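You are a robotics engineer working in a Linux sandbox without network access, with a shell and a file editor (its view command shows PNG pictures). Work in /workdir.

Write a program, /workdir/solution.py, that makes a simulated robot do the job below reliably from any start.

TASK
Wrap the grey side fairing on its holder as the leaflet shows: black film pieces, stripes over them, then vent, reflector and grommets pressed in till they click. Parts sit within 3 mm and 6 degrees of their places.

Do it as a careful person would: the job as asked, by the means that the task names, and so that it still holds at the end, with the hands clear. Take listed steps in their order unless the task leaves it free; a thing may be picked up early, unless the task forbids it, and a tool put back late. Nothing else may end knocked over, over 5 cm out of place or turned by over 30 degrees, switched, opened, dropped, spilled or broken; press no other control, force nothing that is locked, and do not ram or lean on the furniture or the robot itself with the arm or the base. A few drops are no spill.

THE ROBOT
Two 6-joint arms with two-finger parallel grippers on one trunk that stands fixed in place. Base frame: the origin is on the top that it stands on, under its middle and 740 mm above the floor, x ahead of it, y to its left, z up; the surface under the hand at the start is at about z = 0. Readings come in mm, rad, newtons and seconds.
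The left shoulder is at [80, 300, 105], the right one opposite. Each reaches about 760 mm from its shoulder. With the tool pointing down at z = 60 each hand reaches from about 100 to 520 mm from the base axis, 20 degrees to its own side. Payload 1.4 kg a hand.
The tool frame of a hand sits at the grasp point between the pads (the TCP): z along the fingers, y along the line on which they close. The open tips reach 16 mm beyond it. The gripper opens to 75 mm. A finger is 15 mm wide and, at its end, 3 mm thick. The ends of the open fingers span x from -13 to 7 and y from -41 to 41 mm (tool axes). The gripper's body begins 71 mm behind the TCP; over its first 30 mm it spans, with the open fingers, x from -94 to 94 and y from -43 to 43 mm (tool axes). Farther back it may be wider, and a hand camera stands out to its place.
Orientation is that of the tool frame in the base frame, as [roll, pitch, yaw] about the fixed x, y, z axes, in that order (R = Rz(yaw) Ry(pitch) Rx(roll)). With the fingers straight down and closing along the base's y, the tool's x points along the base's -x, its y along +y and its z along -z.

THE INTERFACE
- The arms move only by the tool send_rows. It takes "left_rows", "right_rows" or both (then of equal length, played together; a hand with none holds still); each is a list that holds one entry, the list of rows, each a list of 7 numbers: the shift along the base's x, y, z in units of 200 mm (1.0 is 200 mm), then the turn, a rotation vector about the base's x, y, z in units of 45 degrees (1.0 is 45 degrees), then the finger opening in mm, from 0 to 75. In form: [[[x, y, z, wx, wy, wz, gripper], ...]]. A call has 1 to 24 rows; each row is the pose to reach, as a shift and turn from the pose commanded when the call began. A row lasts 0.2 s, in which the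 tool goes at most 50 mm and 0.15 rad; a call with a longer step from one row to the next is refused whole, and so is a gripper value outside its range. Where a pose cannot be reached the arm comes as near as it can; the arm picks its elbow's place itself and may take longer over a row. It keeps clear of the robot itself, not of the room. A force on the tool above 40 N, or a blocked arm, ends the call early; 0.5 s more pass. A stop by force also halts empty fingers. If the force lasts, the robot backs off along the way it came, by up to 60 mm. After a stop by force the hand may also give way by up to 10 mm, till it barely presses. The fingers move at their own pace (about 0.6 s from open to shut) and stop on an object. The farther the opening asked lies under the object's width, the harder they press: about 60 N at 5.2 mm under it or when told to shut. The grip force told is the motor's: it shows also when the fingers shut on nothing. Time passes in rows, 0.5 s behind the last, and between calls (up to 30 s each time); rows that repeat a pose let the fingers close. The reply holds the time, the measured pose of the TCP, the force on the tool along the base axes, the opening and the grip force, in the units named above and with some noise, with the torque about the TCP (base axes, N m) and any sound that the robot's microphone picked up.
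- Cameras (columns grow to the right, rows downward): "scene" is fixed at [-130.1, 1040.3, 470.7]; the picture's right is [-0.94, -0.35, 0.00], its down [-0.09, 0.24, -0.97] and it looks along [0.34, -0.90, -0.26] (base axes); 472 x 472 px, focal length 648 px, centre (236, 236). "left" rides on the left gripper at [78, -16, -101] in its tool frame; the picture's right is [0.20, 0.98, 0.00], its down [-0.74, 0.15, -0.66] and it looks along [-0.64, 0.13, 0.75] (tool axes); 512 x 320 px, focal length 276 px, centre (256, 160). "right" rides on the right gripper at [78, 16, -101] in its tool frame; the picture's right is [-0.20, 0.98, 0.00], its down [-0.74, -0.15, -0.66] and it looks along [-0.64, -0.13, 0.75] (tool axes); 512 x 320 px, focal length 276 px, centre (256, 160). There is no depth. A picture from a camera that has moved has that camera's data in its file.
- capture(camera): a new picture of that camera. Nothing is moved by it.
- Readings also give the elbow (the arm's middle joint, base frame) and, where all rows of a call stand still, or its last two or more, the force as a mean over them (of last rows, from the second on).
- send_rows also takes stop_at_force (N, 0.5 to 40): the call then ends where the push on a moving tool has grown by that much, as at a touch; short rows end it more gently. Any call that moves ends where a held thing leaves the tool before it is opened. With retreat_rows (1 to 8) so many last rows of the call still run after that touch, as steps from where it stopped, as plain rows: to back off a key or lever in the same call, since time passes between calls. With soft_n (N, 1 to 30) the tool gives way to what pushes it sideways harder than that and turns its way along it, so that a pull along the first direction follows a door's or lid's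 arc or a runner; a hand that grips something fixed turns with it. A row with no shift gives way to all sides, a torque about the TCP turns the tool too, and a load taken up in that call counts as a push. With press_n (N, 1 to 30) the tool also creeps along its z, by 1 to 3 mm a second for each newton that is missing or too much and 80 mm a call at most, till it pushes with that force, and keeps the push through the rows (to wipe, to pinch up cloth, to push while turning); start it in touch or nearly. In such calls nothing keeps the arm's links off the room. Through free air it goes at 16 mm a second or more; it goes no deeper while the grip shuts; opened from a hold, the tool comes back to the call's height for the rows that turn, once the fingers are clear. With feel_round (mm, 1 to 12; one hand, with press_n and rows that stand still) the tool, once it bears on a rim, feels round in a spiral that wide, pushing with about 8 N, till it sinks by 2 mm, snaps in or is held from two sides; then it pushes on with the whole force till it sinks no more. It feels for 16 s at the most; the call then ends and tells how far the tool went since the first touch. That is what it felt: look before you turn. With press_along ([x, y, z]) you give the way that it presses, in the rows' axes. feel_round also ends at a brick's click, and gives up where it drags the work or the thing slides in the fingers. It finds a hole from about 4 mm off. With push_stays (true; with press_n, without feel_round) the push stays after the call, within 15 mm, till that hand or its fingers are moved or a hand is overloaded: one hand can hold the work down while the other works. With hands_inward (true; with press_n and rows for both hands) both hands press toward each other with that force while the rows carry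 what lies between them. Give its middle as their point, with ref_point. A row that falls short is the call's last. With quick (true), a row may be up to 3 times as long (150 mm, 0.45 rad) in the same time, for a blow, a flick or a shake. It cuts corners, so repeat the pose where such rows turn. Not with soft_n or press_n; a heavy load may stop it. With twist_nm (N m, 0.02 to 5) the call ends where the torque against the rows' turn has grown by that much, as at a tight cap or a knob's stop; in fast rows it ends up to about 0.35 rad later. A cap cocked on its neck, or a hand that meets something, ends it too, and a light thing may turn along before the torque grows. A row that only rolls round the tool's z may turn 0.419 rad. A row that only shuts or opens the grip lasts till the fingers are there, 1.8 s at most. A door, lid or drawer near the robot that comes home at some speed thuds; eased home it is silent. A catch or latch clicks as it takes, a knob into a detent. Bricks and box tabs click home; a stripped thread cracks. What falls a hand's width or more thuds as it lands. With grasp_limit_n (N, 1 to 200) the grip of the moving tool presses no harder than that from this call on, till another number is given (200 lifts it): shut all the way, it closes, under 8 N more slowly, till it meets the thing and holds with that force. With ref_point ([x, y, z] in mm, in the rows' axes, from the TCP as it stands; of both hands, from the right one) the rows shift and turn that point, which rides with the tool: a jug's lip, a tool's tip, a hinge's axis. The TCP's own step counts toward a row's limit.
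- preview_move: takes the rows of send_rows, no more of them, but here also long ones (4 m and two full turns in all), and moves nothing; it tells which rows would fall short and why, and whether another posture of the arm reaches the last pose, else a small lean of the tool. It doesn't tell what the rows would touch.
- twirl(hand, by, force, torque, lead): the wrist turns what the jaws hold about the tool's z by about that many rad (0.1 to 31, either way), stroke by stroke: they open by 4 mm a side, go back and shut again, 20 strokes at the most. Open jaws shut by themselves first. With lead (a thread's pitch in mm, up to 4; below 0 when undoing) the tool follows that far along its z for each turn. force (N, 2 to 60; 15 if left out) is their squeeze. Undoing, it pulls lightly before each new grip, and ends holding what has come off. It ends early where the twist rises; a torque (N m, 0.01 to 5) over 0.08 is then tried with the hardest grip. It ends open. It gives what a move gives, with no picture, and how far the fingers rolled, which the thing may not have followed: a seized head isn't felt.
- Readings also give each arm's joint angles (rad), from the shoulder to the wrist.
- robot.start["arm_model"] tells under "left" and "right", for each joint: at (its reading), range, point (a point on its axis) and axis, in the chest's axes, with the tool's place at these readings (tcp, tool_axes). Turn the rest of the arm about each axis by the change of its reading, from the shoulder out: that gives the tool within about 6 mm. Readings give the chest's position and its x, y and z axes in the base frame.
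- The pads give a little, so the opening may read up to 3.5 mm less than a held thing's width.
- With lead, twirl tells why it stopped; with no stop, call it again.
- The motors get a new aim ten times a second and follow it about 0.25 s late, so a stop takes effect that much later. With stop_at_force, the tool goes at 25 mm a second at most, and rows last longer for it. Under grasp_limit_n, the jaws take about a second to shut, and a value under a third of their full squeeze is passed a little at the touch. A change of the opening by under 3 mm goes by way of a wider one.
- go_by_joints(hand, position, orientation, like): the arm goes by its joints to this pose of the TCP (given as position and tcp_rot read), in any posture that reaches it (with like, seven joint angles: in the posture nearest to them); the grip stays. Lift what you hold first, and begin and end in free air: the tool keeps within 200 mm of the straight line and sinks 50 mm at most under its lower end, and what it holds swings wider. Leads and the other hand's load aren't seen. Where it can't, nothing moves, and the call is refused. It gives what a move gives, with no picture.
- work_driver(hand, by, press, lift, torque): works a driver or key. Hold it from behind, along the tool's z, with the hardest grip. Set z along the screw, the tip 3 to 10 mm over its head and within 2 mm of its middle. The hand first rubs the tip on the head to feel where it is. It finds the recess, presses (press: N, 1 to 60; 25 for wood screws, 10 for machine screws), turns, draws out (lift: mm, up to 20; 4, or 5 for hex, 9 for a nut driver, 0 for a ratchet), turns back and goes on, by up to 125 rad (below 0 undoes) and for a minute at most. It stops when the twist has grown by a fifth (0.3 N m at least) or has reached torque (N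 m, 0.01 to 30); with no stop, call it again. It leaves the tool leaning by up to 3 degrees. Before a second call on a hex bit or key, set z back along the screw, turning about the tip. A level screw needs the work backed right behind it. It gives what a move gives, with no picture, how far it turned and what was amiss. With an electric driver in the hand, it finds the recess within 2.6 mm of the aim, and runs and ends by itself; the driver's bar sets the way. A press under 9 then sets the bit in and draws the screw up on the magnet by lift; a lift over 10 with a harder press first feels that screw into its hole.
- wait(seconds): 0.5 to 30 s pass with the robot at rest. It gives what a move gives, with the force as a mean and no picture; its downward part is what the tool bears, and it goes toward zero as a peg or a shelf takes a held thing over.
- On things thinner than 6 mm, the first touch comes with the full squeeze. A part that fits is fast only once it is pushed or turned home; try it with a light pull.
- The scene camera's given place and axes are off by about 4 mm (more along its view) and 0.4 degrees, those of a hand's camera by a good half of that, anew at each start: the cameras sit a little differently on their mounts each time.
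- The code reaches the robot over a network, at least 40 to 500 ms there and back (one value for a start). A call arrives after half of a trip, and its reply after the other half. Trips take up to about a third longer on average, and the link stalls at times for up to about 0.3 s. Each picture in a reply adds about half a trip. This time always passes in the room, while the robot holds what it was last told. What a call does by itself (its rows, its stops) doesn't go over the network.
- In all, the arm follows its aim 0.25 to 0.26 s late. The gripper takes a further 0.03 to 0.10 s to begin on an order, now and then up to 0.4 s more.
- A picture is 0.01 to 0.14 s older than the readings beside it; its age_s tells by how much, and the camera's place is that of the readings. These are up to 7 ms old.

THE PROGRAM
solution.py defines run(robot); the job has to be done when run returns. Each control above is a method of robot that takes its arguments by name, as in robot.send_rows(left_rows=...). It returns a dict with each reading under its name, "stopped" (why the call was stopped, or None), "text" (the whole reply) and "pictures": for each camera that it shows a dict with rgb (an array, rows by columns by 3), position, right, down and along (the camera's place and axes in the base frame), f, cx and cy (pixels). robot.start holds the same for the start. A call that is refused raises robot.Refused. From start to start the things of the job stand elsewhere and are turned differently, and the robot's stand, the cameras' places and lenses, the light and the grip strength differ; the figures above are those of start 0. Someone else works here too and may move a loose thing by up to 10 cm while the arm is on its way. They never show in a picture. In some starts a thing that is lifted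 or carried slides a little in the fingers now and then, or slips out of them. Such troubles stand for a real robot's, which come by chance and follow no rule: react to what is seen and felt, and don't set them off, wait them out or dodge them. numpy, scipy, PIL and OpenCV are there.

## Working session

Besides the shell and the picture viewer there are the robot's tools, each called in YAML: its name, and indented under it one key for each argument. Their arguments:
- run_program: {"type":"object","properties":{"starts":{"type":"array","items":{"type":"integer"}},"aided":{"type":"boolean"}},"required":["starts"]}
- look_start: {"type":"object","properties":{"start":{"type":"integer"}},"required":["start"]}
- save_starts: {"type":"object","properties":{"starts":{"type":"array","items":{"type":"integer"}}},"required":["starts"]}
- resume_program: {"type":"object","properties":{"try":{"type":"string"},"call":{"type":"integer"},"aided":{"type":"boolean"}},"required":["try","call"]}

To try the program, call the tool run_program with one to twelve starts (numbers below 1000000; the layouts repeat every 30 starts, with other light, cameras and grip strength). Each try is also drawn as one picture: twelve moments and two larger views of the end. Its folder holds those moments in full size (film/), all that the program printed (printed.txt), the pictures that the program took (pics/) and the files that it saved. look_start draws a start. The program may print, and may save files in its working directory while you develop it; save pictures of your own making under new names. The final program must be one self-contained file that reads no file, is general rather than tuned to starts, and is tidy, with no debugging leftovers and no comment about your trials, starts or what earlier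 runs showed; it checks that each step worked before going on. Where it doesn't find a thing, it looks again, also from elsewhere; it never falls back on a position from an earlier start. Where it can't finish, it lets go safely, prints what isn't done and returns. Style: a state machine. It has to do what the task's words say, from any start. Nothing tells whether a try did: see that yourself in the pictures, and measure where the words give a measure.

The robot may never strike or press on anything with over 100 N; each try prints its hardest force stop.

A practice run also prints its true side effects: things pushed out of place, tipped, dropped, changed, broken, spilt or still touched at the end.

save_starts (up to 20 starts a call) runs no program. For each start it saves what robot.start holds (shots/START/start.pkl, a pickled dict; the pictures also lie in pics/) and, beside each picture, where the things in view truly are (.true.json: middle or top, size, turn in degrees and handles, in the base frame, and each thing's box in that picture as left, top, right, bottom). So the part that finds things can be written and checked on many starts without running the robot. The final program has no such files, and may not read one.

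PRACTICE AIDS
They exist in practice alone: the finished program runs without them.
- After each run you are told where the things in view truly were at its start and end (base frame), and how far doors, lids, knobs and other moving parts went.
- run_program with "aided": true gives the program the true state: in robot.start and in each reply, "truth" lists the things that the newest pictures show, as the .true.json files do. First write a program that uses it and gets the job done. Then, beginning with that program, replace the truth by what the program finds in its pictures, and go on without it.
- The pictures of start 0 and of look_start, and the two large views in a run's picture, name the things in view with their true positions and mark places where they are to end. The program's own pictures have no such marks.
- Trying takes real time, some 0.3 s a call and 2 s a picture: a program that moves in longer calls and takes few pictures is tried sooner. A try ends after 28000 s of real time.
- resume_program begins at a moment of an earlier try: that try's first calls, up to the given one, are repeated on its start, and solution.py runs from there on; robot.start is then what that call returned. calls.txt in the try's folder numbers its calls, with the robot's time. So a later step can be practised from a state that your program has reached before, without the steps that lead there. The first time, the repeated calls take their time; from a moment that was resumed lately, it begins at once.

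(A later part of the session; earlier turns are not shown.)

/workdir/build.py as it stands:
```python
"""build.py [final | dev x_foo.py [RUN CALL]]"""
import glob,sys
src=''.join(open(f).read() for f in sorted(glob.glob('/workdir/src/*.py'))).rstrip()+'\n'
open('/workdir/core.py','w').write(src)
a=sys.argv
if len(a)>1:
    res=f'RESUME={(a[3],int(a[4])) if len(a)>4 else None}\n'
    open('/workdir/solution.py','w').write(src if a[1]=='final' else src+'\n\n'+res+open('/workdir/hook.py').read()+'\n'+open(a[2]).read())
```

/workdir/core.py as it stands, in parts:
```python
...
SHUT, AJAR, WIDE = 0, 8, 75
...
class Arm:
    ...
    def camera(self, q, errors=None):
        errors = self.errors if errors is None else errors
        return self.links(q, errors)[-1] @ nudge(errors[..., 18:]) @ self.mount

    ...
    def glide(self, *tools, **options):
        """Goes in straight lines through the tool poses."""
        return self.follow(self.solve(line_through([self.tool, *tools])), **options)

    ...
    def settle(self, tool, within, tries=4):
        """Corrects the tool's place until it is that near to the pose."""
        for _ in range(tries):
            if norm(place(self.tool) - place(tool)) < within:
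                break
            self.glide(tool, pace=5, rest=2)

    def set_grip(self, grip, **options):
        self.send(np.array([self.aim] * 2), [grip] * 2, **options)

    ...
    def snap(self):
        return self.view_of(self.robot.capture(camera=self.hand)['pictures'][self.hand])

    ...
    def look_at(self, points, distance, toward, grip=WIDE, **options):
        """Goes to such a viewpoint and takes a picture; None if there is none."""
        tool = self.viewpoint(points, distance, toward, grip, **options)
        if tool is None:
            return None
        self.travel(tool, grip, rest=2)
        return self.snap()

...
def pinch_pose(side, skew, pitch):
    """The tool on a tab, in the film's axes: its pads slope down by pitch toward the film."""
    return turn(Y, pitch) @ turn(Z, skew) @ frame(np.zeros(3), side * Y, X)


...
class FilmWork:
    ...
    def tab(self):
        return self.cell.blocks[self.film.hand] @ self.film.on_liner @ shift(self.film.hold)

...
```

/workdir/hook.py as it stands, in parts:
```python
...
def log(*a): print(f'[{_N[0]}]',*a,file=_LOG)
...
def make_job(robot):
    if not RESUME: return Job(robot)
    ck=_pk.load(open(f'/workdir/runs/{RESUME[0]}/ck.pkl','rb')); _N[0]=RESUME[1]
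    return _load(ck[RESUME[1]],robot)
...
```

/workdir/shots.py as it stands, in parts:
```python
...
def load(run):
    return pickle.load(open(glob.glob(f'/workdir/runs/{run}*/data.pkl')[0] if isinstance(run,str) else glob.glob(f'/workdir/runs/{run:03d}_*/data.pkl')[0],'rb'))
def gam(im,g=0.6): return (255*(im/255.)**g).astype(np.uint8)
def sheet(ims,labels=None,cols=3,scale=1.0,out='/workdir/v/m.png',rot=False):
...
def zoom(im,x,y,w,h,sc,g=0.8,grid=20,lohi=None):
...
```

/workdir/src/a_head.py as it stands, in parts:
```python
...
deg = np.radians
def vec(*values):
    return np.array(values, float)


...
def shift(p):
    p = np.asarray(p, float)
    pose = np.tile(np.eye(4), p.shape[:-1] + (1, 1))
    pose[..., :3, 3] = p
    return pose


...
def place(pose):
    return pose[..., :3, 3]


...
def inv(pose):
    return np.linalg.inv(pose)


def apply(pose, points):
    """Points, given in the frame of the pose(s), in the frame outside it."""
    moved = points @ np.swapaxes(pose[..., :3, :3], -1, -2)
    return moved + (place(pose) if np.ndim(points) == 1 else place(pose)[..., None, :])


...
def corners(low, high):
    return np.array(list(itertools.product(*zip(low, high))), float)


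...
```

```bash
cd /workdir; sed -n '/STATE begin long/,$p' runs/017_start3/log.txt | grep -v 'fit_fairing' | cut -c1-220
```

```text
[52] STATE begin long film t 106.9
[52] STATE approach long film t 106.9
[52] plan long film pitch [35. 40. 40. 40. 40. 40. 35.] axis [ 0.82  0.   -0.57] x [0. 1. 0.]
[54]    fit fit_block 217/217 [-0.22  1.65 -1.17 -0.45  0.17  0.32]
[54] STATE peel long film t 111.5
[59] STATE lay long film t 123.6
[62] STATE align long film t 135.2
[64]    fit fit_film 138/140 [ 3.29 -2.83 -0.    0.    0.    0.04]
[64] measure True [ 9.59 -2.83  0.04] misfit 10.02 holder [12.08 -1.56 10.77]
[66]    fit fit_film 133/140 [ 1.01 -1.64 -0.    0.   -0.   -0.14]
[66] measure True [ 4.01 -1.64 -0.14] misfit 4.43 holder [5.82 0.3  8.6 ]
[68]    fit fit_film 135/140 [ 2.72 -1.7  -0.    0.    0.   -0.06]
[68] measure True [ 4.12 -1.7  -0.06] misfit 4.51 holder [5.77 0.46 9.41]
[70]    fit fit_film 135/140 [-0.18 -1.24 -0.    0.   -0.    0.03]
[70] measure True [ 1.27 -1.24  0.03] misfit 1.81 holder [3.41 0.26 7.09]
[72]    fit fit_film 133/140 [-0.07 -1.49 -0.    0.    0.   -0.25]
[72] measure True [-0.07 -1.49 -0.25] misfit 1.86 holder [1.43 0.59 7.8 ]
[74]    fit fit_film 134/140 [ 0.11 -1.43 -0.    0.    0.   -0.18]
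[74] measure True [ 0.11 -1.43 -0.18] misfit 1.69 holder [1.67 0.79 7.09]
[76]    fit fit_film 134/140 [-0.06 -1.53 -0.    0.   -0.   -0.15]
[76] measure True [-0.06 -1.53 -0.15] misfit 1.75 holder [1.66 1.09 7.18]
[78]    fit fit_film 134/140 [-0.13 -1.56 -0.    0.    0.   -0.16]
[78] measure True [-0.13 -1.56 -0.16] misfit 1.80 holder [1.76 1.13 7.3 ]
[80]    fit fit_film 134/140 [ 0.05 -1.52 -0.    0.    0.   -0.04]
[80] measure True [ 0.05 -1.52 -0.04] misfit 1.59 holder [1.78 1.24 7.26]
[80] STATE tack long film t 156.6
[83] rub left end off [ 1.75  0.43 -1.18] height 2.3 lean 20 force [-1.8  2.   5.6]
[87] STATE wipe long film t 168.6
[92] rub left end off [ 12.29 -38.23   1.18] height 1.1 lean 20 force [-2.8 -3.9  6.5]
[99] rub right end off [14.93 41.85  4.93] height 3.9 lean 20 force [-2.3  4.7  6.2]
[106] rub right end off [33.71 59.39 -1.78] height -8.4 lean 20 force [-1.4  7.5  7.9]
[113] rub right end off [15.25 58.72  5.02] height 3.9 lean 20 force [-4.3  5.9  7.4]
[115] STATE check long film t 230.6
[117]    fit fit_film 176/176 [ 0.84  0.52 -0.    0.    0.    0.2 ]
[117] measure True [ 0.89 -1.    0.16] misfit 1.51 holder [ 47.27 -18.79  60.58]
[117] STATE next_piece  t 234.4
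[117] STATE begin tapered film t 234.4
[117] STATE approach tapered film t 234.4
[118] plan tapered film pitch [35. 40. 40. 40. 40. 40. 40.] axis [ 0.82  0.   -0.57] x [ 0. -1.  0.]
[120]    fit fit_block 242/242 [-0.03  1.82 -2.19  0.45 -0.28  0.21]
[120] STATE peel tapered film t 242.2
[129] STATE lay tapered film t 259.5
[131] STATE align tapered film t 269.6
[133]    fit fit_film 65/120 [ 8.26  5.92  0.    0.   -0.   -0.22]
[133] measure True [14.56  5.92 -0.22] misfit 15.84 holder [13.52  1.42  9.12]
[135]    fit fit_film 104/129 [-1.53  1.91 -0.   -0.    0.   -0.74]
[135] measure True [ 1.47  1.91 -0.74] misfit 3.25 holder [ 1.75 -2.97  8.63]
[137]    fit fit_film 98/129 [ 1.5   1.54 -0.   -0.    0.   -0.45]
[137] measure True [ 1.5   1.54 -0.45] misfit 2.60 holder [ 1.59 -3.75  8.56]
[139]    fit fit_film 122/129 [ 0.64  0.58 -0.   -0.    0.   -0.08]
[139] measure True [ 0.64  0.58 -0.08] misfit 0.94 holder [ 0.97 -4.84  8.03]
[139] STATE tack tapered film t 281.6
[142] rub right end off [-0.32  0.24 -1.23] height 2.7 lean 20 force [ 2.1 -0.4  5.3]
[146] STATE wipe tapered film t 293.6
[151] rub right end off [ 5.6  19.11 -6.13] height 0.1 lean 20 force [1.7 2.7 4. ]
[158] rub left end off [  7.4  -36.91  -6.38] height 0.5 lean 20 force [ 1.3 -3.6  4.7]
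[165] rub left end off [  6.26 -39.96  -5.16] height 1.3 lean 32 force [ 0.9 -4.2  5.5]
[172] rub left end off [ 18.26 -31.65  -9.78] height 1.0 lean 32 force [ 3.7 -3.1  5. ]
[174] STATE check tapered film t 358.9
[176]    fit fit_film 155/164 [ 0.68 -0.24 -0.   -0.    0.    0.81]
[176] measure True [1.32 0.33 0.73] misfit 1.83 holder [ 52.25 -21.1   55.39]
[176] STATE next_piece  t 362.5
[176] STATE begin pointed film t 362.5
[176] STATE approach pointed film t 362.5
[176] plan pointed film pitch [35. 40. 40. 40. 40. 45. 60.] axis [ 0.81  0.17 -0.56] x [ 0.14 -0.98 -0.1 ]
[179]    fit fit_block 131/131 [ 0.79  0.54 -1.46  0.2   0.03  0.08]
[179] STATE peel pointed film t 372.1
[184] STATE lay pointed film t 381.6
[186] STATE align pointed film t 389.8
[188]    fit fit_film 46/59 [-0.83  4.94 -0.   -0.    0.   -1.29]
[188] measure True [ 5.47  4.94 -1.29] misfit 8.12 holder [11.19  0.65 11.62]
[190]    fit fit_film 45/59 [ 1.71  2.7  -0.   -0.   -0.   -0.43]
[190] measure True [ 3.63  2.7  -0.43] misfit 4.75 holder [ 8.62 -1.57 11.05]
[192]    fit fit_film 59/59 [ 0.36  1.31 -0.   -0.   -0.    0.28]
[192] measure True [1.63 1.31 0.28] misfit 2.26 holder [ 6.02 -2.72 10.  ]
[194]    fit fit_film 59/59 [ 1.55  1.27 -0.   -0.   -0.    0.09]
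[194] measure True [1.55 1.27 0.09] misfit 2.06 holder [ 5.87 -2.73 11.36]
[196]    fit fit_film 59/59 [ 1.54  1.02 -0.   -0.   -0.    0.08]
[196] measure True [1.54 1.02 0.08] misfit 1.89 holder [ 5.87 -2.82 10.54]
[198]    fit fit_film 59/59 [ 1.46  1.02 -0.   -0.   -0.   -0.17]
[198] measure True [ 1.46  1.02 -0.17] misfit 1.87 holder [ 5.72 -2.92 10.93]
[200]    fit fit_film 59/59 [ 1.48  0.7   0.   -0.   -0.    0.06]
[200] measure True [1.48 0.7  0.06] misfit 1.67 holder [ 5.65 -3.28  9.98]
[202]    fit fit_film 59/59 [ 0.18 -0.5  -0.   -0.   -0.    0.09]
[202] measure True [ 0.18 -0.5   0.09] misfit 0.58 holder [ 4.   -4.99  9.27]
[202] STATE tack pointed film t 408.8
[205] rub right end off [-1.06  0.5  -0.94] height 3.2 lean 20 force [2.4 1.5 5. ]
[209] STATE wipe pointed film t 420.6
[214] rub right end off [-0.63  7.88 -3.34] height 2.4 lean 20 force [1.7 3.  4.5]
[221] rub left end off [  4.12 -29.4    4.59] height 2.2 lean 20 force [-1.4 -2.1  5.6]
[227] rub left end off [ -1.85 -31.35   5.04] height 2.2 lean 20 force [-2.3 -1.4  6.9]
[233] rub left end off [ 13.31 -31.48   5.32] height 2.5 lean 20 force [ 0.  -2.6  6.2]
[235] STATE check pointed film t 470.8
[237]    fit fit_film 94/108 [-2.65 -1.03 -0.   -0.    0.    1.93]
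[237] measure True [-2.47 -1.54  2.02] misfit 4.00 holder [ 19.84 -14.86  60.47]
[237] STATE next_piece  t 473.2
[237] STATE begin short film t 473.2
[237] STATE approach short film t 473.2
[238] plan short film pitch [35. 40. 40. 40. 40. 50. 65.] axis [ 0.82  0.   -0.57] x [0. 1. 0.]
[240]    fit fit_block 115/118 [ 0.61  1.08  0.46 -0.05  0.06 -0.5 ]
[240] STATE peel short film t 481.3
[245] STATE lay short film t 490.0
[247]   ! send_rows ['right_rows'] stops so far: 1, the hardest at 42 N | stopped in row 10 (right hand): the force on the tool passed its limit at 42 N (the readings are from after the stop); the commanded pose is now t
[247] STATE align short film t 497.3
[248]   ! send_rows ['left_rows'] stops so far: 1, the hardest at 42 N
[249]    fit fit_film 14/44 [ 2.58 -0.14 -0.   -0.    0.    0.89]
[249] measure False [ 6.3 -0.  -0. ] misfit 6.30 holder [ 58.99 -95.97 158.73]
[250]   ! send_rows ['left_rows'] stops so far: 1, the hardest at 42 N
[251]    fit fit_film 7/44 [ 8.65 -3.46  0.   -0.    0.    3.36]
[251] measure False [ 6.3 -0.  -0. ] misfit 6.30 holder [ 58.87 -95.86 158.74]
[252]   ! send_rows ['left_rows'] stops so far: 1, the hardest at 42 N
[253]    fit fit_film 6/35 [ 6.63 -2.92 -0.   -0.    0.   -2.01]
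[253] measure False [ 6.3 -0.  -0. ] misfit 6.30 holder [ 58.87 -96.05 158.8 ]
[254]   ! send_rows ['left_rows'] stops so far: 1, the hardest at 42 N
[255]    fit fit_film 13/44 [ 1.07 -3.1   0.   -0.   -0.   -0.03]
[255] measure False [ 6.3 -0.  -0. ] misfit 6.30 holder [ 57.43 -95.18 159.14]
[255] Traceback (most recent call last):
  File "solution.py", line 1403, in run
    try: main(_Robot(robot))
         ~~~~^^^^^^^^^^^^^^^
  File "solution.py", line 1434, in run
    def run(robot): drive(make_job(robot))
                    ~~~~~^^^^^^^^^^^^^^^^^
  File "solution.py", line 1428, in drive
    job.step()
    ~~~~~~~~^^
  File "solution.py", line 1362, in step
    self.state = self.state() or self.next_piece
                 ~~~~~~~~~~^^
  File "solution.py", line 1247, in align
    self.watch(self.helper, flat_from)
    ~~~~~~~~~~^^^^^^^^^^^^^^^^^^^^^^^^
  File "solution.py", line 1237, in watch
    raise Trouble(f'the {self.name} is not to be seen on the fairing')
<run_path>.Trouble: the short film is not to be seen on the fairing

[255] cpu 14.798068647
```

View /workdir/runs/017_start3/film.png

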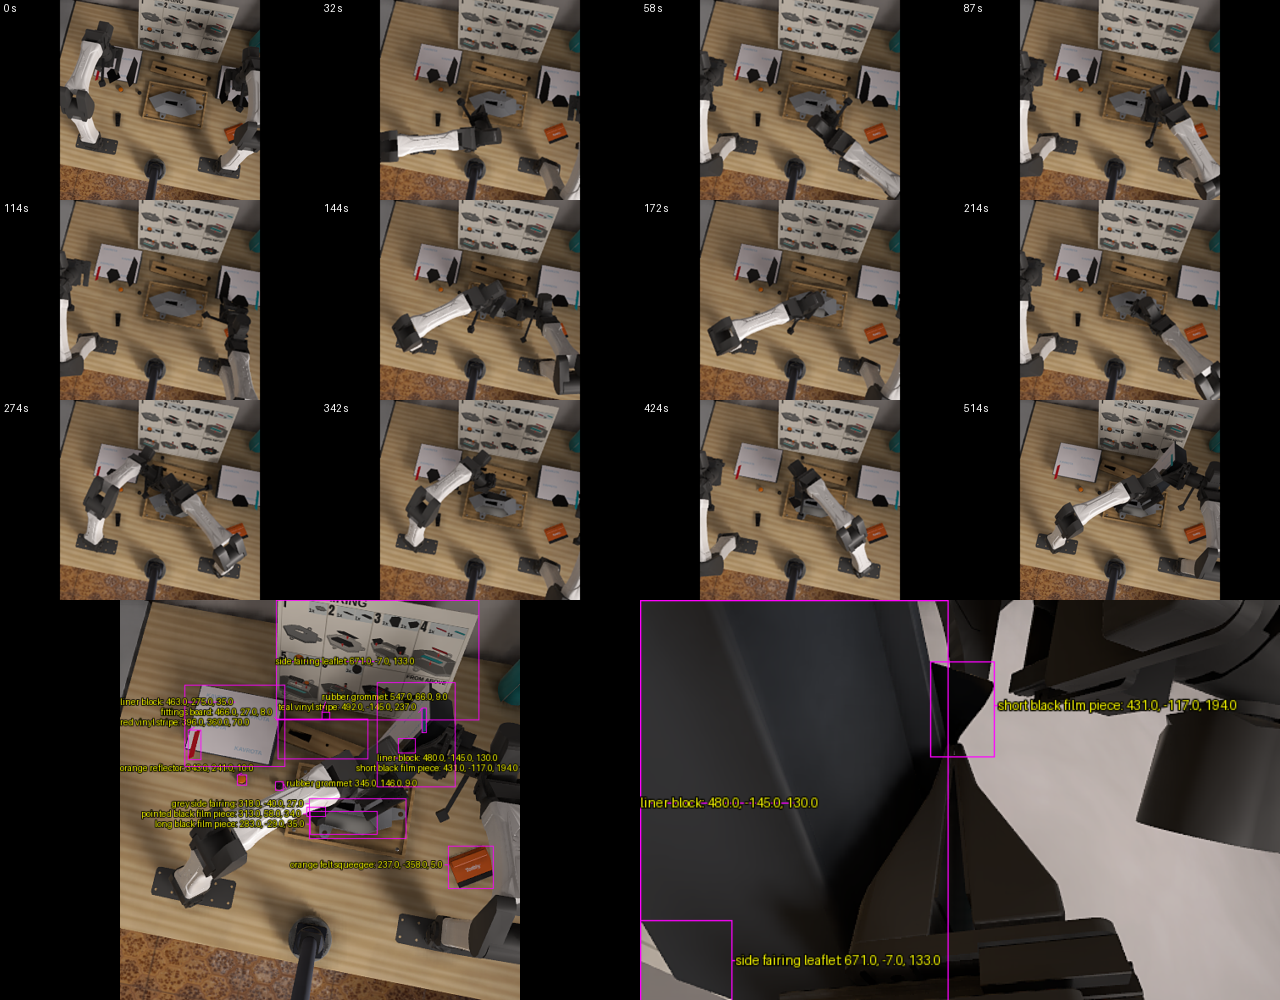

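```bash
cd /workdir; cat > sh.py <<'EOF'
"""sh.py RUN call call ... : sheet of the captures at those log call numbers (rotated 180)"""
import pickle,sys,numpy as np,argparse,re
from shots import sheet,gam
def rec(run):
    r=pickle.load(open(f'/workdir/runs/{run}/rec.pkl','rb')); m=re.search(r"RESUME=\(.*, (\d+)\)",open(f'/workdir/runs/{run}/solution.py').read())
    off=int(m.group(1)) if m else 0
    return {i+off:x for i,x in enumerate(r)}
if __name__=='__main__':
    a=argparse.ArgumentParser(); a.add_argument('run'); a.add_argument('sel',nargs='*'); a.add_argument('-c',type=int,default=3); a.add_argument('-s',type=float,default=1); a.add_argument('-g',type=float,default=0.7); a=a.parse_args()
    R=rec(a.run); idx=[]
    for x in a.sel: idx+=[i for i in range(*map(int,x.split(':'))) if i in R] if ':' in x else [int(x)]
    idx=[i for i in idx if R[i][0]=='capture']
    sheet([gam(next(iter(R[i][2]['pictures'].values()))['rgb'],a.g) for i in idx],[f"{i} {R[i][1]['camera']}" for i in idx],a.c,a.s,rot=True)
EOF
python3 sh.py 017_start3 54 59 64 117 129 139 184 202 237 240 245 176
```

```text
(no output)
```

View /workdir/v/m.png

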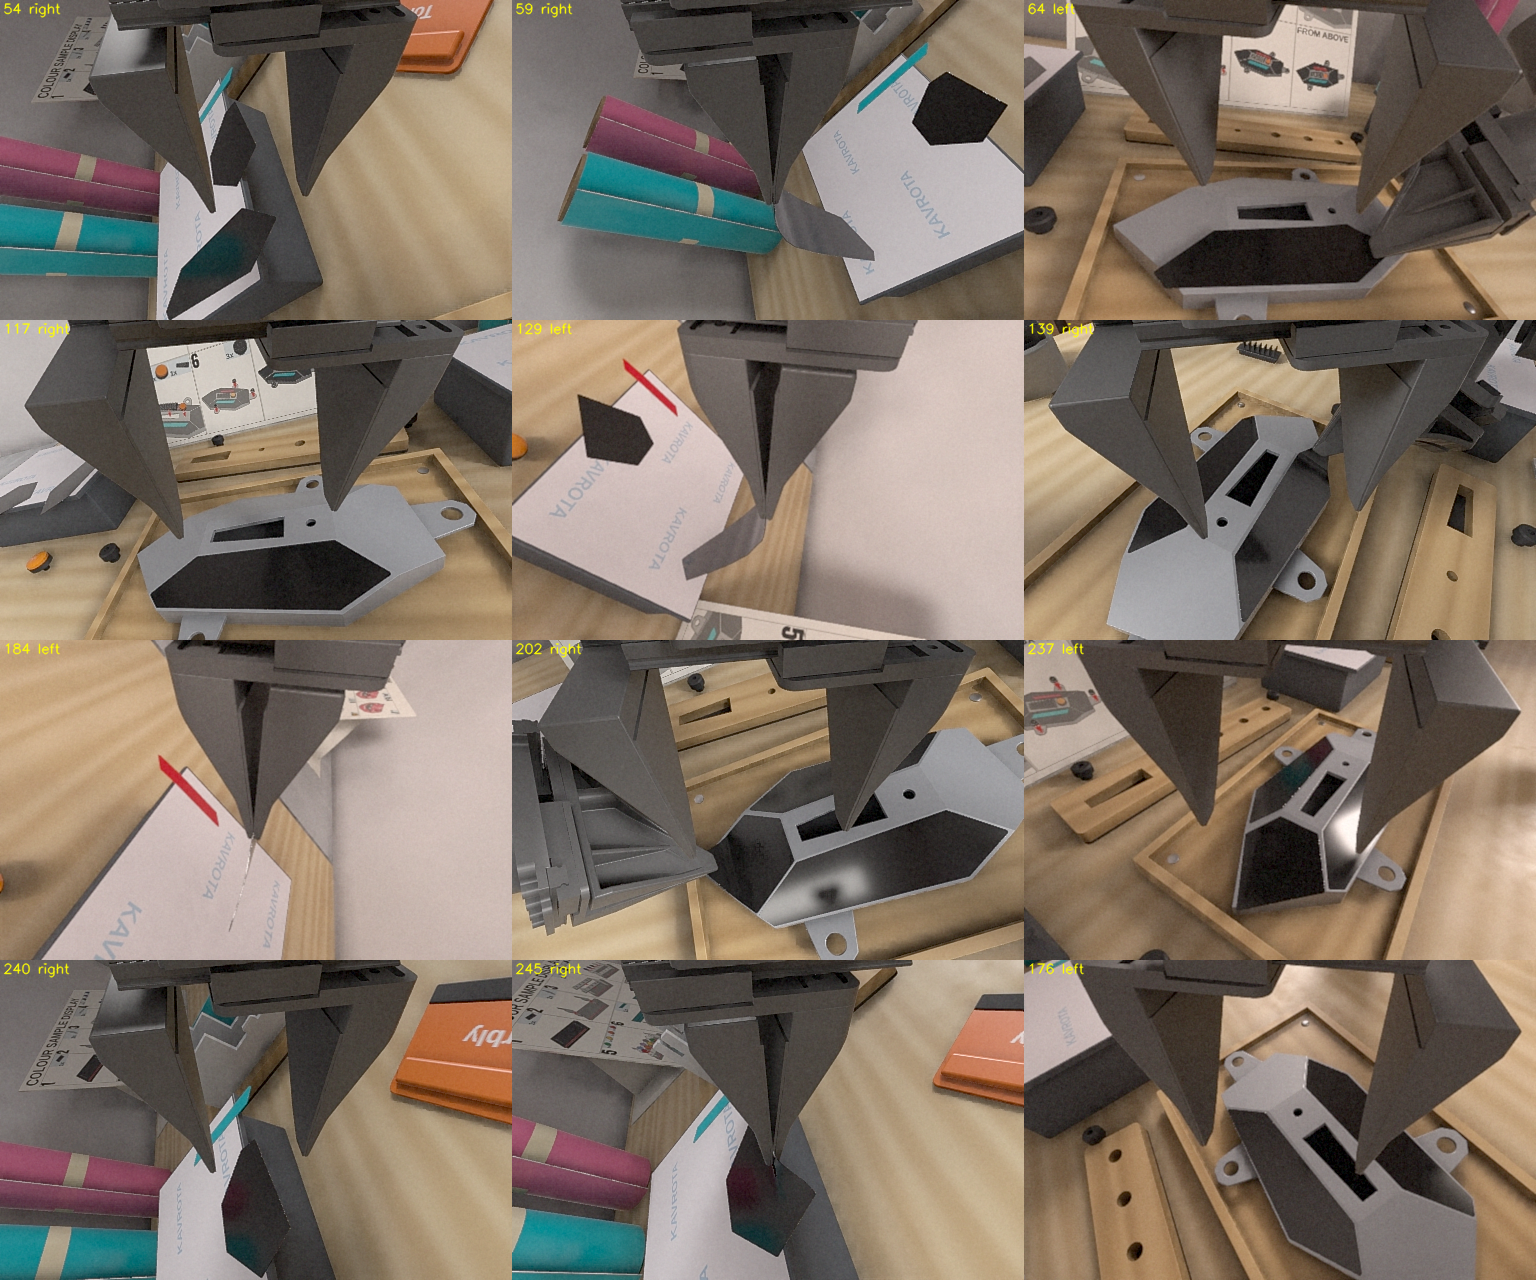

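```bash
cd /workdir; cat > rd.py <<'EOF'
"""rd.py RUN a b : readings per call"""
import sys,numpy as np
from sh import rec
np.set_printoptions(precision=1,suppress=True,linewidth=200)
R=rec(sys.argv[1])
for i in range(int(sys.argv[2]),int(sys.argv[3])):
    if i not in R: continue
    n,k,o=R[i]
    if n=='capture': print(i,n,k); continue
    hs=[h for h in ('left','right') if h+'_rows' in k or k.get('hand')==h] or ['left','right']
    for h in hs: print(i,n[:4],h,len(k.get(h+'_rows',[[]])[0]),'t',o['t'],np.array(o[h+'_position']),'F',np.array(o[h+'_ft_force']),'op',o[h+'_opening'],o[h+'_gripper_force'],{a:b for a,b in k.items() if 'rows' not in a and a!='press_along'},o['stopped'] or '')
EOF
python3 rd.py 017_start3 240 248; python3 rd.py 017_start3 179 185;  python3 rd.py 017_start3 54 60; python3 rd.py 017_start3 87 94; sed -n '238,250p' runs/017_start3/calls.txt; python3 -c "
from sh import rec
R=rec('017_start3'); print(R[91][2]['text']); print(R[247][2]['text'])"
```

```text
240 capture {'camera': 'right'}
241 send right 7 t 483.8 [ 358.6 -341.9   88.7] F [-0.8 -0.1 -0.1] op 43.9 0.2 {} 
242 send right 3 t 485.1 [ 358.8 -343.5   89.8] F [-1.   0.6 -1.2] op 43.9 0.2 {} 
243 send right 2 t 486.5 [ 359.1 -342.8   92.6] F [-3.9  0.6  2.2] op 0.2 54.7 {} 
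244 send right 14 t 490.0 [ 373.9 -341.7  121.9] F [ 1.8  0.3 -8.9] op 0.2 55.3 {} 
245 capture {'camera': 'right'}
246 send right 17 t 494.7 [ 405.8 -148.4  207.8] F [  3.3 -10.7  20. ] op 1.0 54.3 {} 
247 send right 24 t 497.3 [ 412.4 -137.6  211.6] F [-1.1 -2.5  2. ] op 0.3 55.1 {} stopped in row 10 (right hand): the force on the tool passed its limit at 42 N (the readings are from after the stop); the commanded pose is now the measured one
179 capture {'camera': 'left'}
180 send left 7 t 374.6 [356.6 281.3  76.9] F [-0.6 -0.4 -0.2] op 43.7 0.0 {} 
181 send left 3 t 375.9 [357.1 280.9  77.9] F [ 0.5  0.1 -0.1] op 43.7 0.0 {} 
182 send left 2 t 377.5 [360.1 281.4  85. ] F [-0.2 -1.6  0.7] op 0.3 55.1 {} 
183 send left 17 t 381.6 [396.3 280.7 159.6] F [-0.7  0.3 -0.3] op 0.3 55.6 {} 
184 capture {'camera': 'left'}
54 capture {'camera': 'right'}
55 send right 7 t 114.0 [ 358.9 -256.7   88.6] F [ 0.7 -0.7 -0.4] op 43.9 0.1 {} 
56 send right 2 t 115.3 [ 360.9 -256.1   91.7] F [-0.7  1.5  1. ] op 0.2 55.0 {} 
57 send right 24 t 120.9 [ 443.2 -257.3  206. ] F [-0.2  1.  -1. ] op 0.2 55.1 {} 
58 send right 10 t 123.6 [ 460.6 -257.4  255.3] F [ 0.4 -0.2  1.8] op 0.2 55.3 {} 
59 capture {'camera': 'right'}
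87 send left 3 t 168.6 [274.6 -16.9  83.9] F [ 0.1  0.4 -0.4] op 0.0 41.5 {} 
88 send right 11 t 171.5 [ 332.7 -376.1  224.7] F [ 1.3 -0.6  2.1] op 8.3 0.1 {} 
89 send left 1 t 172.6 [275.6 -14.6  73. ] F [-0.2  0.6  0.2] op 0.0 42.1 {} 
90 send left 4 t 174.1 [279.7 -15.8  60.1] F [-0.5 -0.4  1. ] op 0.0 42.1 {} 
91 send left 7 t 176.2 [280.5 -16.5  54.5] F [-2.2  0.8  6.4] op 0.0 42.0 {'press_n': 6} 
92 send left 14 t 179.8 [287.9  16.4  55.1] F [-2.8 -3.9  6.5] op 0.0 41.9 {'press_n': 6} 
93 send left 3 t 181.1 [276.7  47.4  53.3] F [-0.1  0.2 -0.3] op 0.0 41.9 {} 
238 476.5 s send_rows
239 481.3 s send_rows
240 481.5 s capture
241 483.8 s send_rows
242 485.1 s send_rows
243 486.5 s send_rows
244 490.0 s send_rows
245 490.2 s capture
246 494.7 s send_rows
247 497.3 s send_rows
248 501.2 s send_rows
249 501.4 s capture
250 504.1 s send_rows
t: 176.2
left_position: [280.5, -16.5, 54.5]
left_tcp_rot: [-2.96, 0.483, 2.656]
left_ft_force: [-2.2, 0.8, 6.4]
left_mean force: [-1.63, 0.92, 5.48]
left_moment: [0.09, 0.04, 0.05]
left_opening: 0.0
left_gripper_force: 42.0
left_joint angles: [0.934, 0.168, 0.0, 1.97, 0.492, 1.607, 0.394]
left_elbow: [97.8, 248.9, 365.0]
right_position: [332.7, -376.3, 224.7]
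right_tcp_rot: [-3.031, 0.618, 3.131]
right_ft_force: [-0.2, -0.6, 0.5]
right_mean force: [0.02, 0.41, -0.36]
right_moment: [0.01, -0.01, -0.01]
right_opening: 8.3
right_gripper_force: 0.0
right_joint angles: [-0.264, -0.304, 0.0, 1.758, 1.063, 1.531, -0.208]
right_elbow: [2.9, -285.0, 356.9]
left joints allow a turn about the tool's z of: [2.443, -1.571]
chest position: [0.1, -0.1, 104.9]
chest axes: [[1.0, 0.0, 0.0001], [0.0, 1.0, 0.0], [-0.0001, 0.0, 1.0]]
t: 497.3
left_position: [326.8, 383.8, 225.0]
left_tcp_rot: [2.917, 0.573, 2.992]
left_ft_force: [0.2, -0.3, 0.0]
left_moment: [0.02, 0.0, 0.02]
left_opening: 74.5
left_gripper_force: 0.1
left_joint angles: [-0.253, -0.309, 0.0, 1.759, 1.08, 1.569, -0.335]
left_elbow: [1.0, 285.1, 355.9]
right_position: [412.4, -137.6, 211.6]
right_tcp_rot: [1.794, 0.693, 3.028]
right_ft_force: [-1.1, -2.5, 2.0]
right_moment: [-0.15, 0.11, -0.08]
right_opening: 0.3
right_gripper_force: 55.1
right_joint angles: [0.0, 0.066, 0.0, 1.979, 0.122, 0.307, 0.29]
right_elbow: [98.2, -300.0, 367.9]
right joints allow a turn about the tool's z of: [1.745, -2.443]
chest position: [0.1, -0.0, 104.9]
chest axes: [[1.0, 0.0003, 0.0], [-0.0003, 1.0, 0.0], [0.0, 0.0, 1.0]]
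stops so far: 1, the hardest at 42 N
stopped in row 10 (right hand): the force on the tool passed its limit at 42 N (the readings are from after the stop); the commanded pose is now the measured one
```

```bash
cd /workdir; cat > x_peel.py <<'EOF'
@dev
def run(robot):
    job=make_job(robot); w=job.state.__self__; arm=w.holder; T=w.tab(); G=w.grasps[0]
    arm.glide(T@G@shift(-25*Z),T@G,pace=8,rest=2); arm.settle(T@G,1.5); arm.set_grip(SHUT); arm.snap()
    th=deg(110)
    for s in (0,6,12,20,30,40,55):
        p=vec(8,0,0)+s*X+(8+s)*vec(-np.cos(th),0,np.sin(th))
        arm.glide(T@shift(p)@G,pace=4,rest=2); log(s,p,apply(inv(T),place(arm.tool)),arm.force); arm.snap()
EOF
python3 build.py dev x_peel.py 017_start3 240; python3 - <<'EOF'
from sh import *
from shots import zoom
R=rec('017_start3'); im=lambda i: np.ascontiguousarray(next(iter(R[i][2]['pictures'].values()))['rgb'][::-1,::-1])
sheet([zoom(im(59),250,180,130,100,5,0.8,0,(40,170)),zoom(im(129),160,175,130,100,5,0.8,0,(40,170))],cols=2)
EOF
```

```text
(no output)
```

resume_program:
  try: "017_start3"
  call: 240

```text
start 3: the program ran to its end; ended at 505 s after 18 calls; force stops 0; side effects: wp tail is still touched; wp tail does not stay where it was left; picture: runs/018_start3/film.png
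truly, at the start (base frame, mm): long black film piece middle [434.0, -257.0, 70.0], turned 180.0 degrees; teal vinyl stripe middle [402.0, -413.0, 70.0], turned 180.0 degrees; tapered black film piece middle [429.0, 196.0, 70.0], turned 0.0 degrees; red vinyl stripe middle [391.0, 354.0, 70.0], turned 0.0 degrees; pointed black film piece middle [390.0, 277.0, 70.0], turned 0.0 degrees; short black film piece middle [380.0, -337.0, 70.0], turned 180.0 degrees; black vent grille middle [193.0, 224.0, 10.0], turned 10.0 degrees; orange reflector middle [343.0, 241.0, 10.0], turned 175.0 degrees; rubber grommet middle [345.0, 146.0, 9.0], turned 39.0 degrees; rubber grommet middle [547.0, 66.0, 9.0], turned -1.0 degrees; rubber grommet middle [481.0, -183.0, 16.0], turned -51.0 degrees; liner block middle [459.0, 270.0, 35.0], turned -90.0 degrees; liner block middle [459.0, -330.0, 35.0], turned -90.0 degrees; orange felt squeegee middle [237.0, -358.0, 5.0], turned -59.0 degrees; stepped side panel middle [394.0, -520.0, 64.0], turned -90.0 degrees; grey side fairing middle [318.0, -41.0, 27.0], turned -90.0 degrees
truly, at the end (base frame, mm): long black film piece middle [283.0, -29.0, 35.0], turned -90.0 degrees; teal vinyl stripe middle [487.0, -413.0, 122.0], turned 179.0 degrees; tapered black film piece middle [357.0, -36.0, 35.0], turned -89.0 degrees; red vinyl stripe middle [396.0, 354.0, 70.0], turned 0.0 degrees; pointed black film piece middle [313.0, 58.0, 34.0], turned -88.0 degrees; short black film piece middle [468.0, -337.0, 132.0], turned 179.0 degrees; black vent grille middle [193.0, 224.0, 10.0], turned 10.0 degrees; orange reflector middle [343.0, 241.0, 10.0], turned 175.0 degrees; rubber grommet middle [345.0, 146.0, 9.0], turned 39.0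 degrees; rubber grommet middle [547.0, 66.0, 9.0], turned -1.0 degrees; rubber grommet middle [481.0, -183.0, 16.0], turned -51.0 degrees; liner block middle [523.0, -330.0, 65.0], turned -91.0 degrees; stepped side panel middle [394.0, -520.0, 64.0], turned -90.0 degrees; orange felt squeegee middle [237.0, -358.0, 5.0], turned -59.0 degrees; liner block middle [463.0, 270.0, 35.0], turned -90.0 degrees; slotted rack middle [385.0, -565.0, 9.0], turned -90.0 degrees
```

View /workdir/v/m.png

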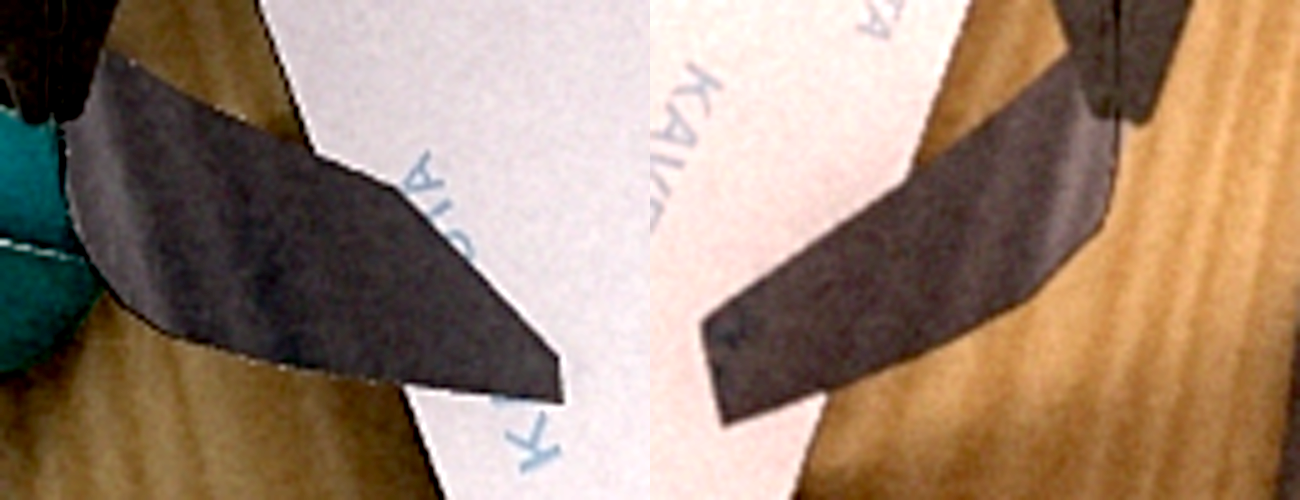

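```bash
cd /workdir; cat runs/018_start3/log.txt; python3 - <<'EOF'
from sh import *
from shots import zoom
R=rec('018_start3'); im=lambda i: np.ascontiguousarray(next(iter(R[i][2]['pictures'].values()))['rgb'][::-1,::-1])
I=[i for i in R if R[i][0]=='capture'][:6]
sheet([zoom(im(i),170,140,170,180,3,0.6,0) for i in I],I,cols=3)
EOF
```

```text
[245] 0 [10.74  0.    7.52] [5.65 1.68 3.12] [-8.3 -0.6  2.8]
[247] 6 [18.79  0.   13.16] [13.27  2.05  3.68] [-5.7 -0.4 -0.2]
[249] 12 [26.84  0.   18.79] [19.77  3.08  4.41] [-0.9 -0.1 -4.8]
[251] 20 [37.58  0.   26.31] [28.18  2.33  5.68] [-2.4 -0.2 -6.8]
[253] 30 [51.    0.   35.71] [55.49  1.03 38.71] [-1.7  0.2 -3.6]
[255] 40 [64.42  0.   45.11] [69.82 -0.32 53.09] [-2.4 -0.8 -4.7]
[257] 55 [84.55  0.   59.2 ] [87.32 -0.77 68.8 ] [-2.8  0.  -3.4]
[258] cpu 0.364641737
```

View /workdir/v/m.png

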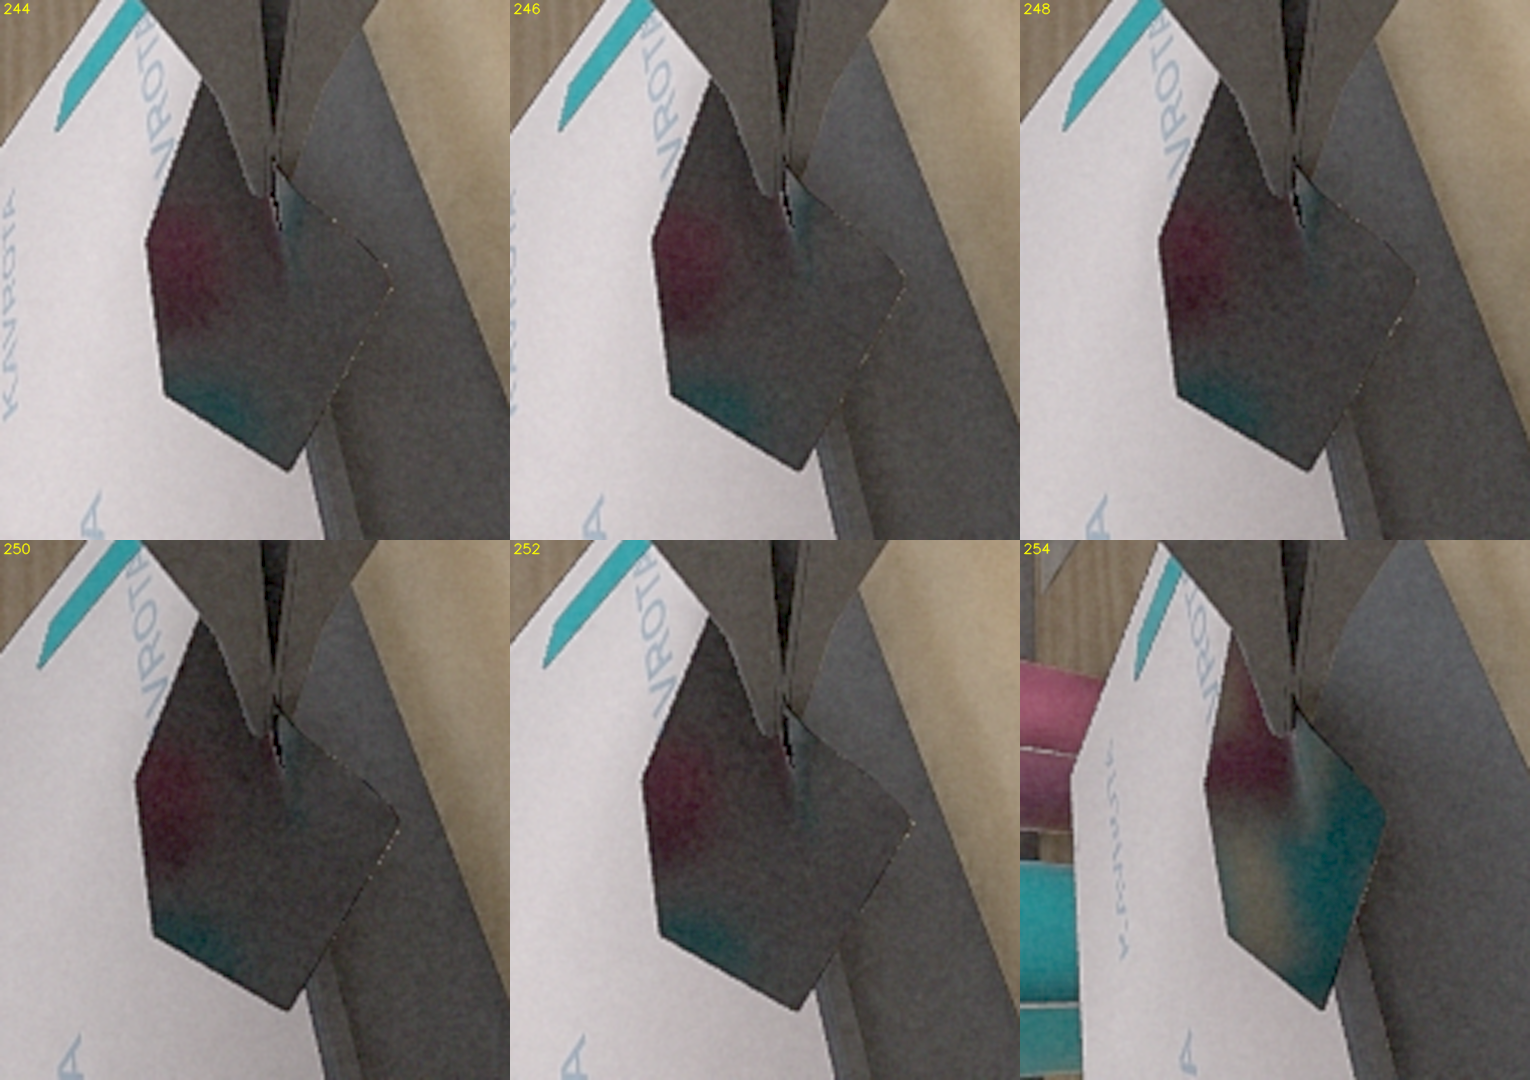

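```bash
cd /workdir; cat > x_peel.py <<'EOF'
@dev
def run(robot):
    job=make_job(robot); w=job.state.__self__; arm=w.holder; T=w.tab(); G=w.grasps[0]; o=arm.other
    arm.glide(T@G@shift(-25*Z),T@G,pace=8,rest=2); arm.settle(T@G,1.5)
    o.look_at(apply(T,corners((-15,-30,3),(30,30,5))),150,vec(-0.15,-0.85,-0.5)); log(place(o.camera(o.q)))
    for g in (20,10,5,0):
        arm.set_grip(g); log(g,apply(inv(T),place(arm.tool)),arm.force); o.snap()
    for p,z in ((35,10),(55,14),(75,18),(75,28),(75,40)):
        G=pinch_pose(1,0,deg(p)); pos=vec(0.35*z,0,z)
        arm.glide(T@shift(pos)@G,pace=4,rest=3); log(p,z,apply(inv(T),place(arm.tool)),arm.force); o.snap(); arm.snap()
EOF
python3 build.py dev x_peel.py 017_start3 240
```

```text
(no output)
```

resume_program:
  try: "017_start3"
  call: 240

```text
start 3: the program ran to its end; ended at 518 s after 27 calls; force stops 0; side effects: wp tail is still touched; picture: runs/019_start3/film.png
truly, at the start (base frame, mm): long black film piece middle [434.0, -257.0, 70.0], turned 180.0 degrees; teal vinyl stripe middle [402.0, -413.0, 70.0], turned 180.0 degrees; tapered black film piece middle [429.0, 196.0, 70.0], turned 0.0 degrees; red vinyl stripe middle [391.0, 354.0, 70.0], turned 0.0 degrees; pointed black film piece middle [390.0, 277.0, 70.0], turned 0.0 degrees; short black film piece middle [380.0, -337.0, 70.0], turned 180.0 degrees; black vent grille middle [193.0, 224.0, 10.0], turned 10.0 degrees; orange reflector middle [343.0, 241.0, 10.0], turned 175.0 degrees; rubber grommet middle [345.0, 146.0, 9.0], turned 39.0 degrees; rubber grommet middle [547.0, 66.0, 9.0], turned -1.0 degrees; rubber grommet middle [481.0, -183.0, 16.0], turned -51.0 degrees; liner block middle [459.0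, 270.0, 35.0], turned -90.0 degrees; liner block middle [459.0, -330.0, 35.0], turned -90.0 degrees; orange felt squeegee middle [237.0, -358.0, 5.0], turned -59.0 degrees; stepped side panel middle [394.0, -520.0, 64.0], turned -90.0 degrees; grey side fairing middle [318.0, -41.0, 27.0], turned -90.0 degrees
truly, at the end (base frame, mm): long black film piece middle [283.0, -29.0, 35.0], turned -90.0 degrees; teal vinyl stripe middle [395.0, -413.0, 70.0], turned -180.0 degrees; red vinyl stripe middle [396.0, 354.0, 70.0], turned 0.0 degrees; pointed black film piece middle [313.0, 58.0, 34.0], turned -88.0 degrees; short black film piece middle [403.0, -338.0, 112.0], turned 175.0 degrees; black vent grille middle [193.0, 224.0, 10.0], turned 10.0 degrees; orange reflector middle [343.0, 241.0, 10.0], turned 175.0 degrees; rubber grommet middle [345.0, 146.0, 9.0], turned 39.0 degrees; rubber grommet middle [547.0, 66.0, 9.0], turned -1.0 degrees; liner block middle [451.0, -329.0, 35.0], turned -90.0 degrees; orange felt squeegee middle [237.0, -358.0, 5.0], turned -59.0 degrees; stepped side panel middle [394.0, -520.0, 64.0], turned -90.0 degrees; stepped side panel middle [394.0, -565.0, 64.0], turned -90.0 degrees; slotted rack middle [385.0, -565.0, 9.0], turned -90.0 degrees; grey side fairing middle [318.0, -40.0, 27.0], turned -90.0 degrees; fittings board middle [481.0, -31.0, 8.0], turned -95.0 degrees
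```

```bash
cd /workdir; cat runs/019_start3/log.txt; python3 sh.py 019_start3 240:300 -c 3 -g 0.6
```

```text
[244] [ 357.98 -160.19   76.35]
[245] 20 [ 1.01 -0.57  0.15] [-0.5 -0.1  0. ]
[247] 10 [-0.94 -0.07 -2.49] [-0.9 -0.7 -0.1]
[249] 5 [1.13 0.83 3.6 ] [-1.   0.9  0.1]
[251] 0 [0.74 0.76 2.07] [-0.6 -0.1  0.2]
[253] 35 10 [0.66 1.74 2.85] [ 1.8 -1.3 -4.6]
[256] 55 14 [-1.26  2.1   3.97] [ 0.8  0.4 -5.6]
[259] 75 18 [-7.42  0.36 12.24] [-4.4 -2.2 -7.6]
[262] 75 28 [ 8.7  -3.41 35.  ] [-5.2 -1.6 -2.8]
[265] 75 40 [30.74 -1.87 54.58] [-1.5 -0.3  0.1]
[267] cpu 0.751037793
```

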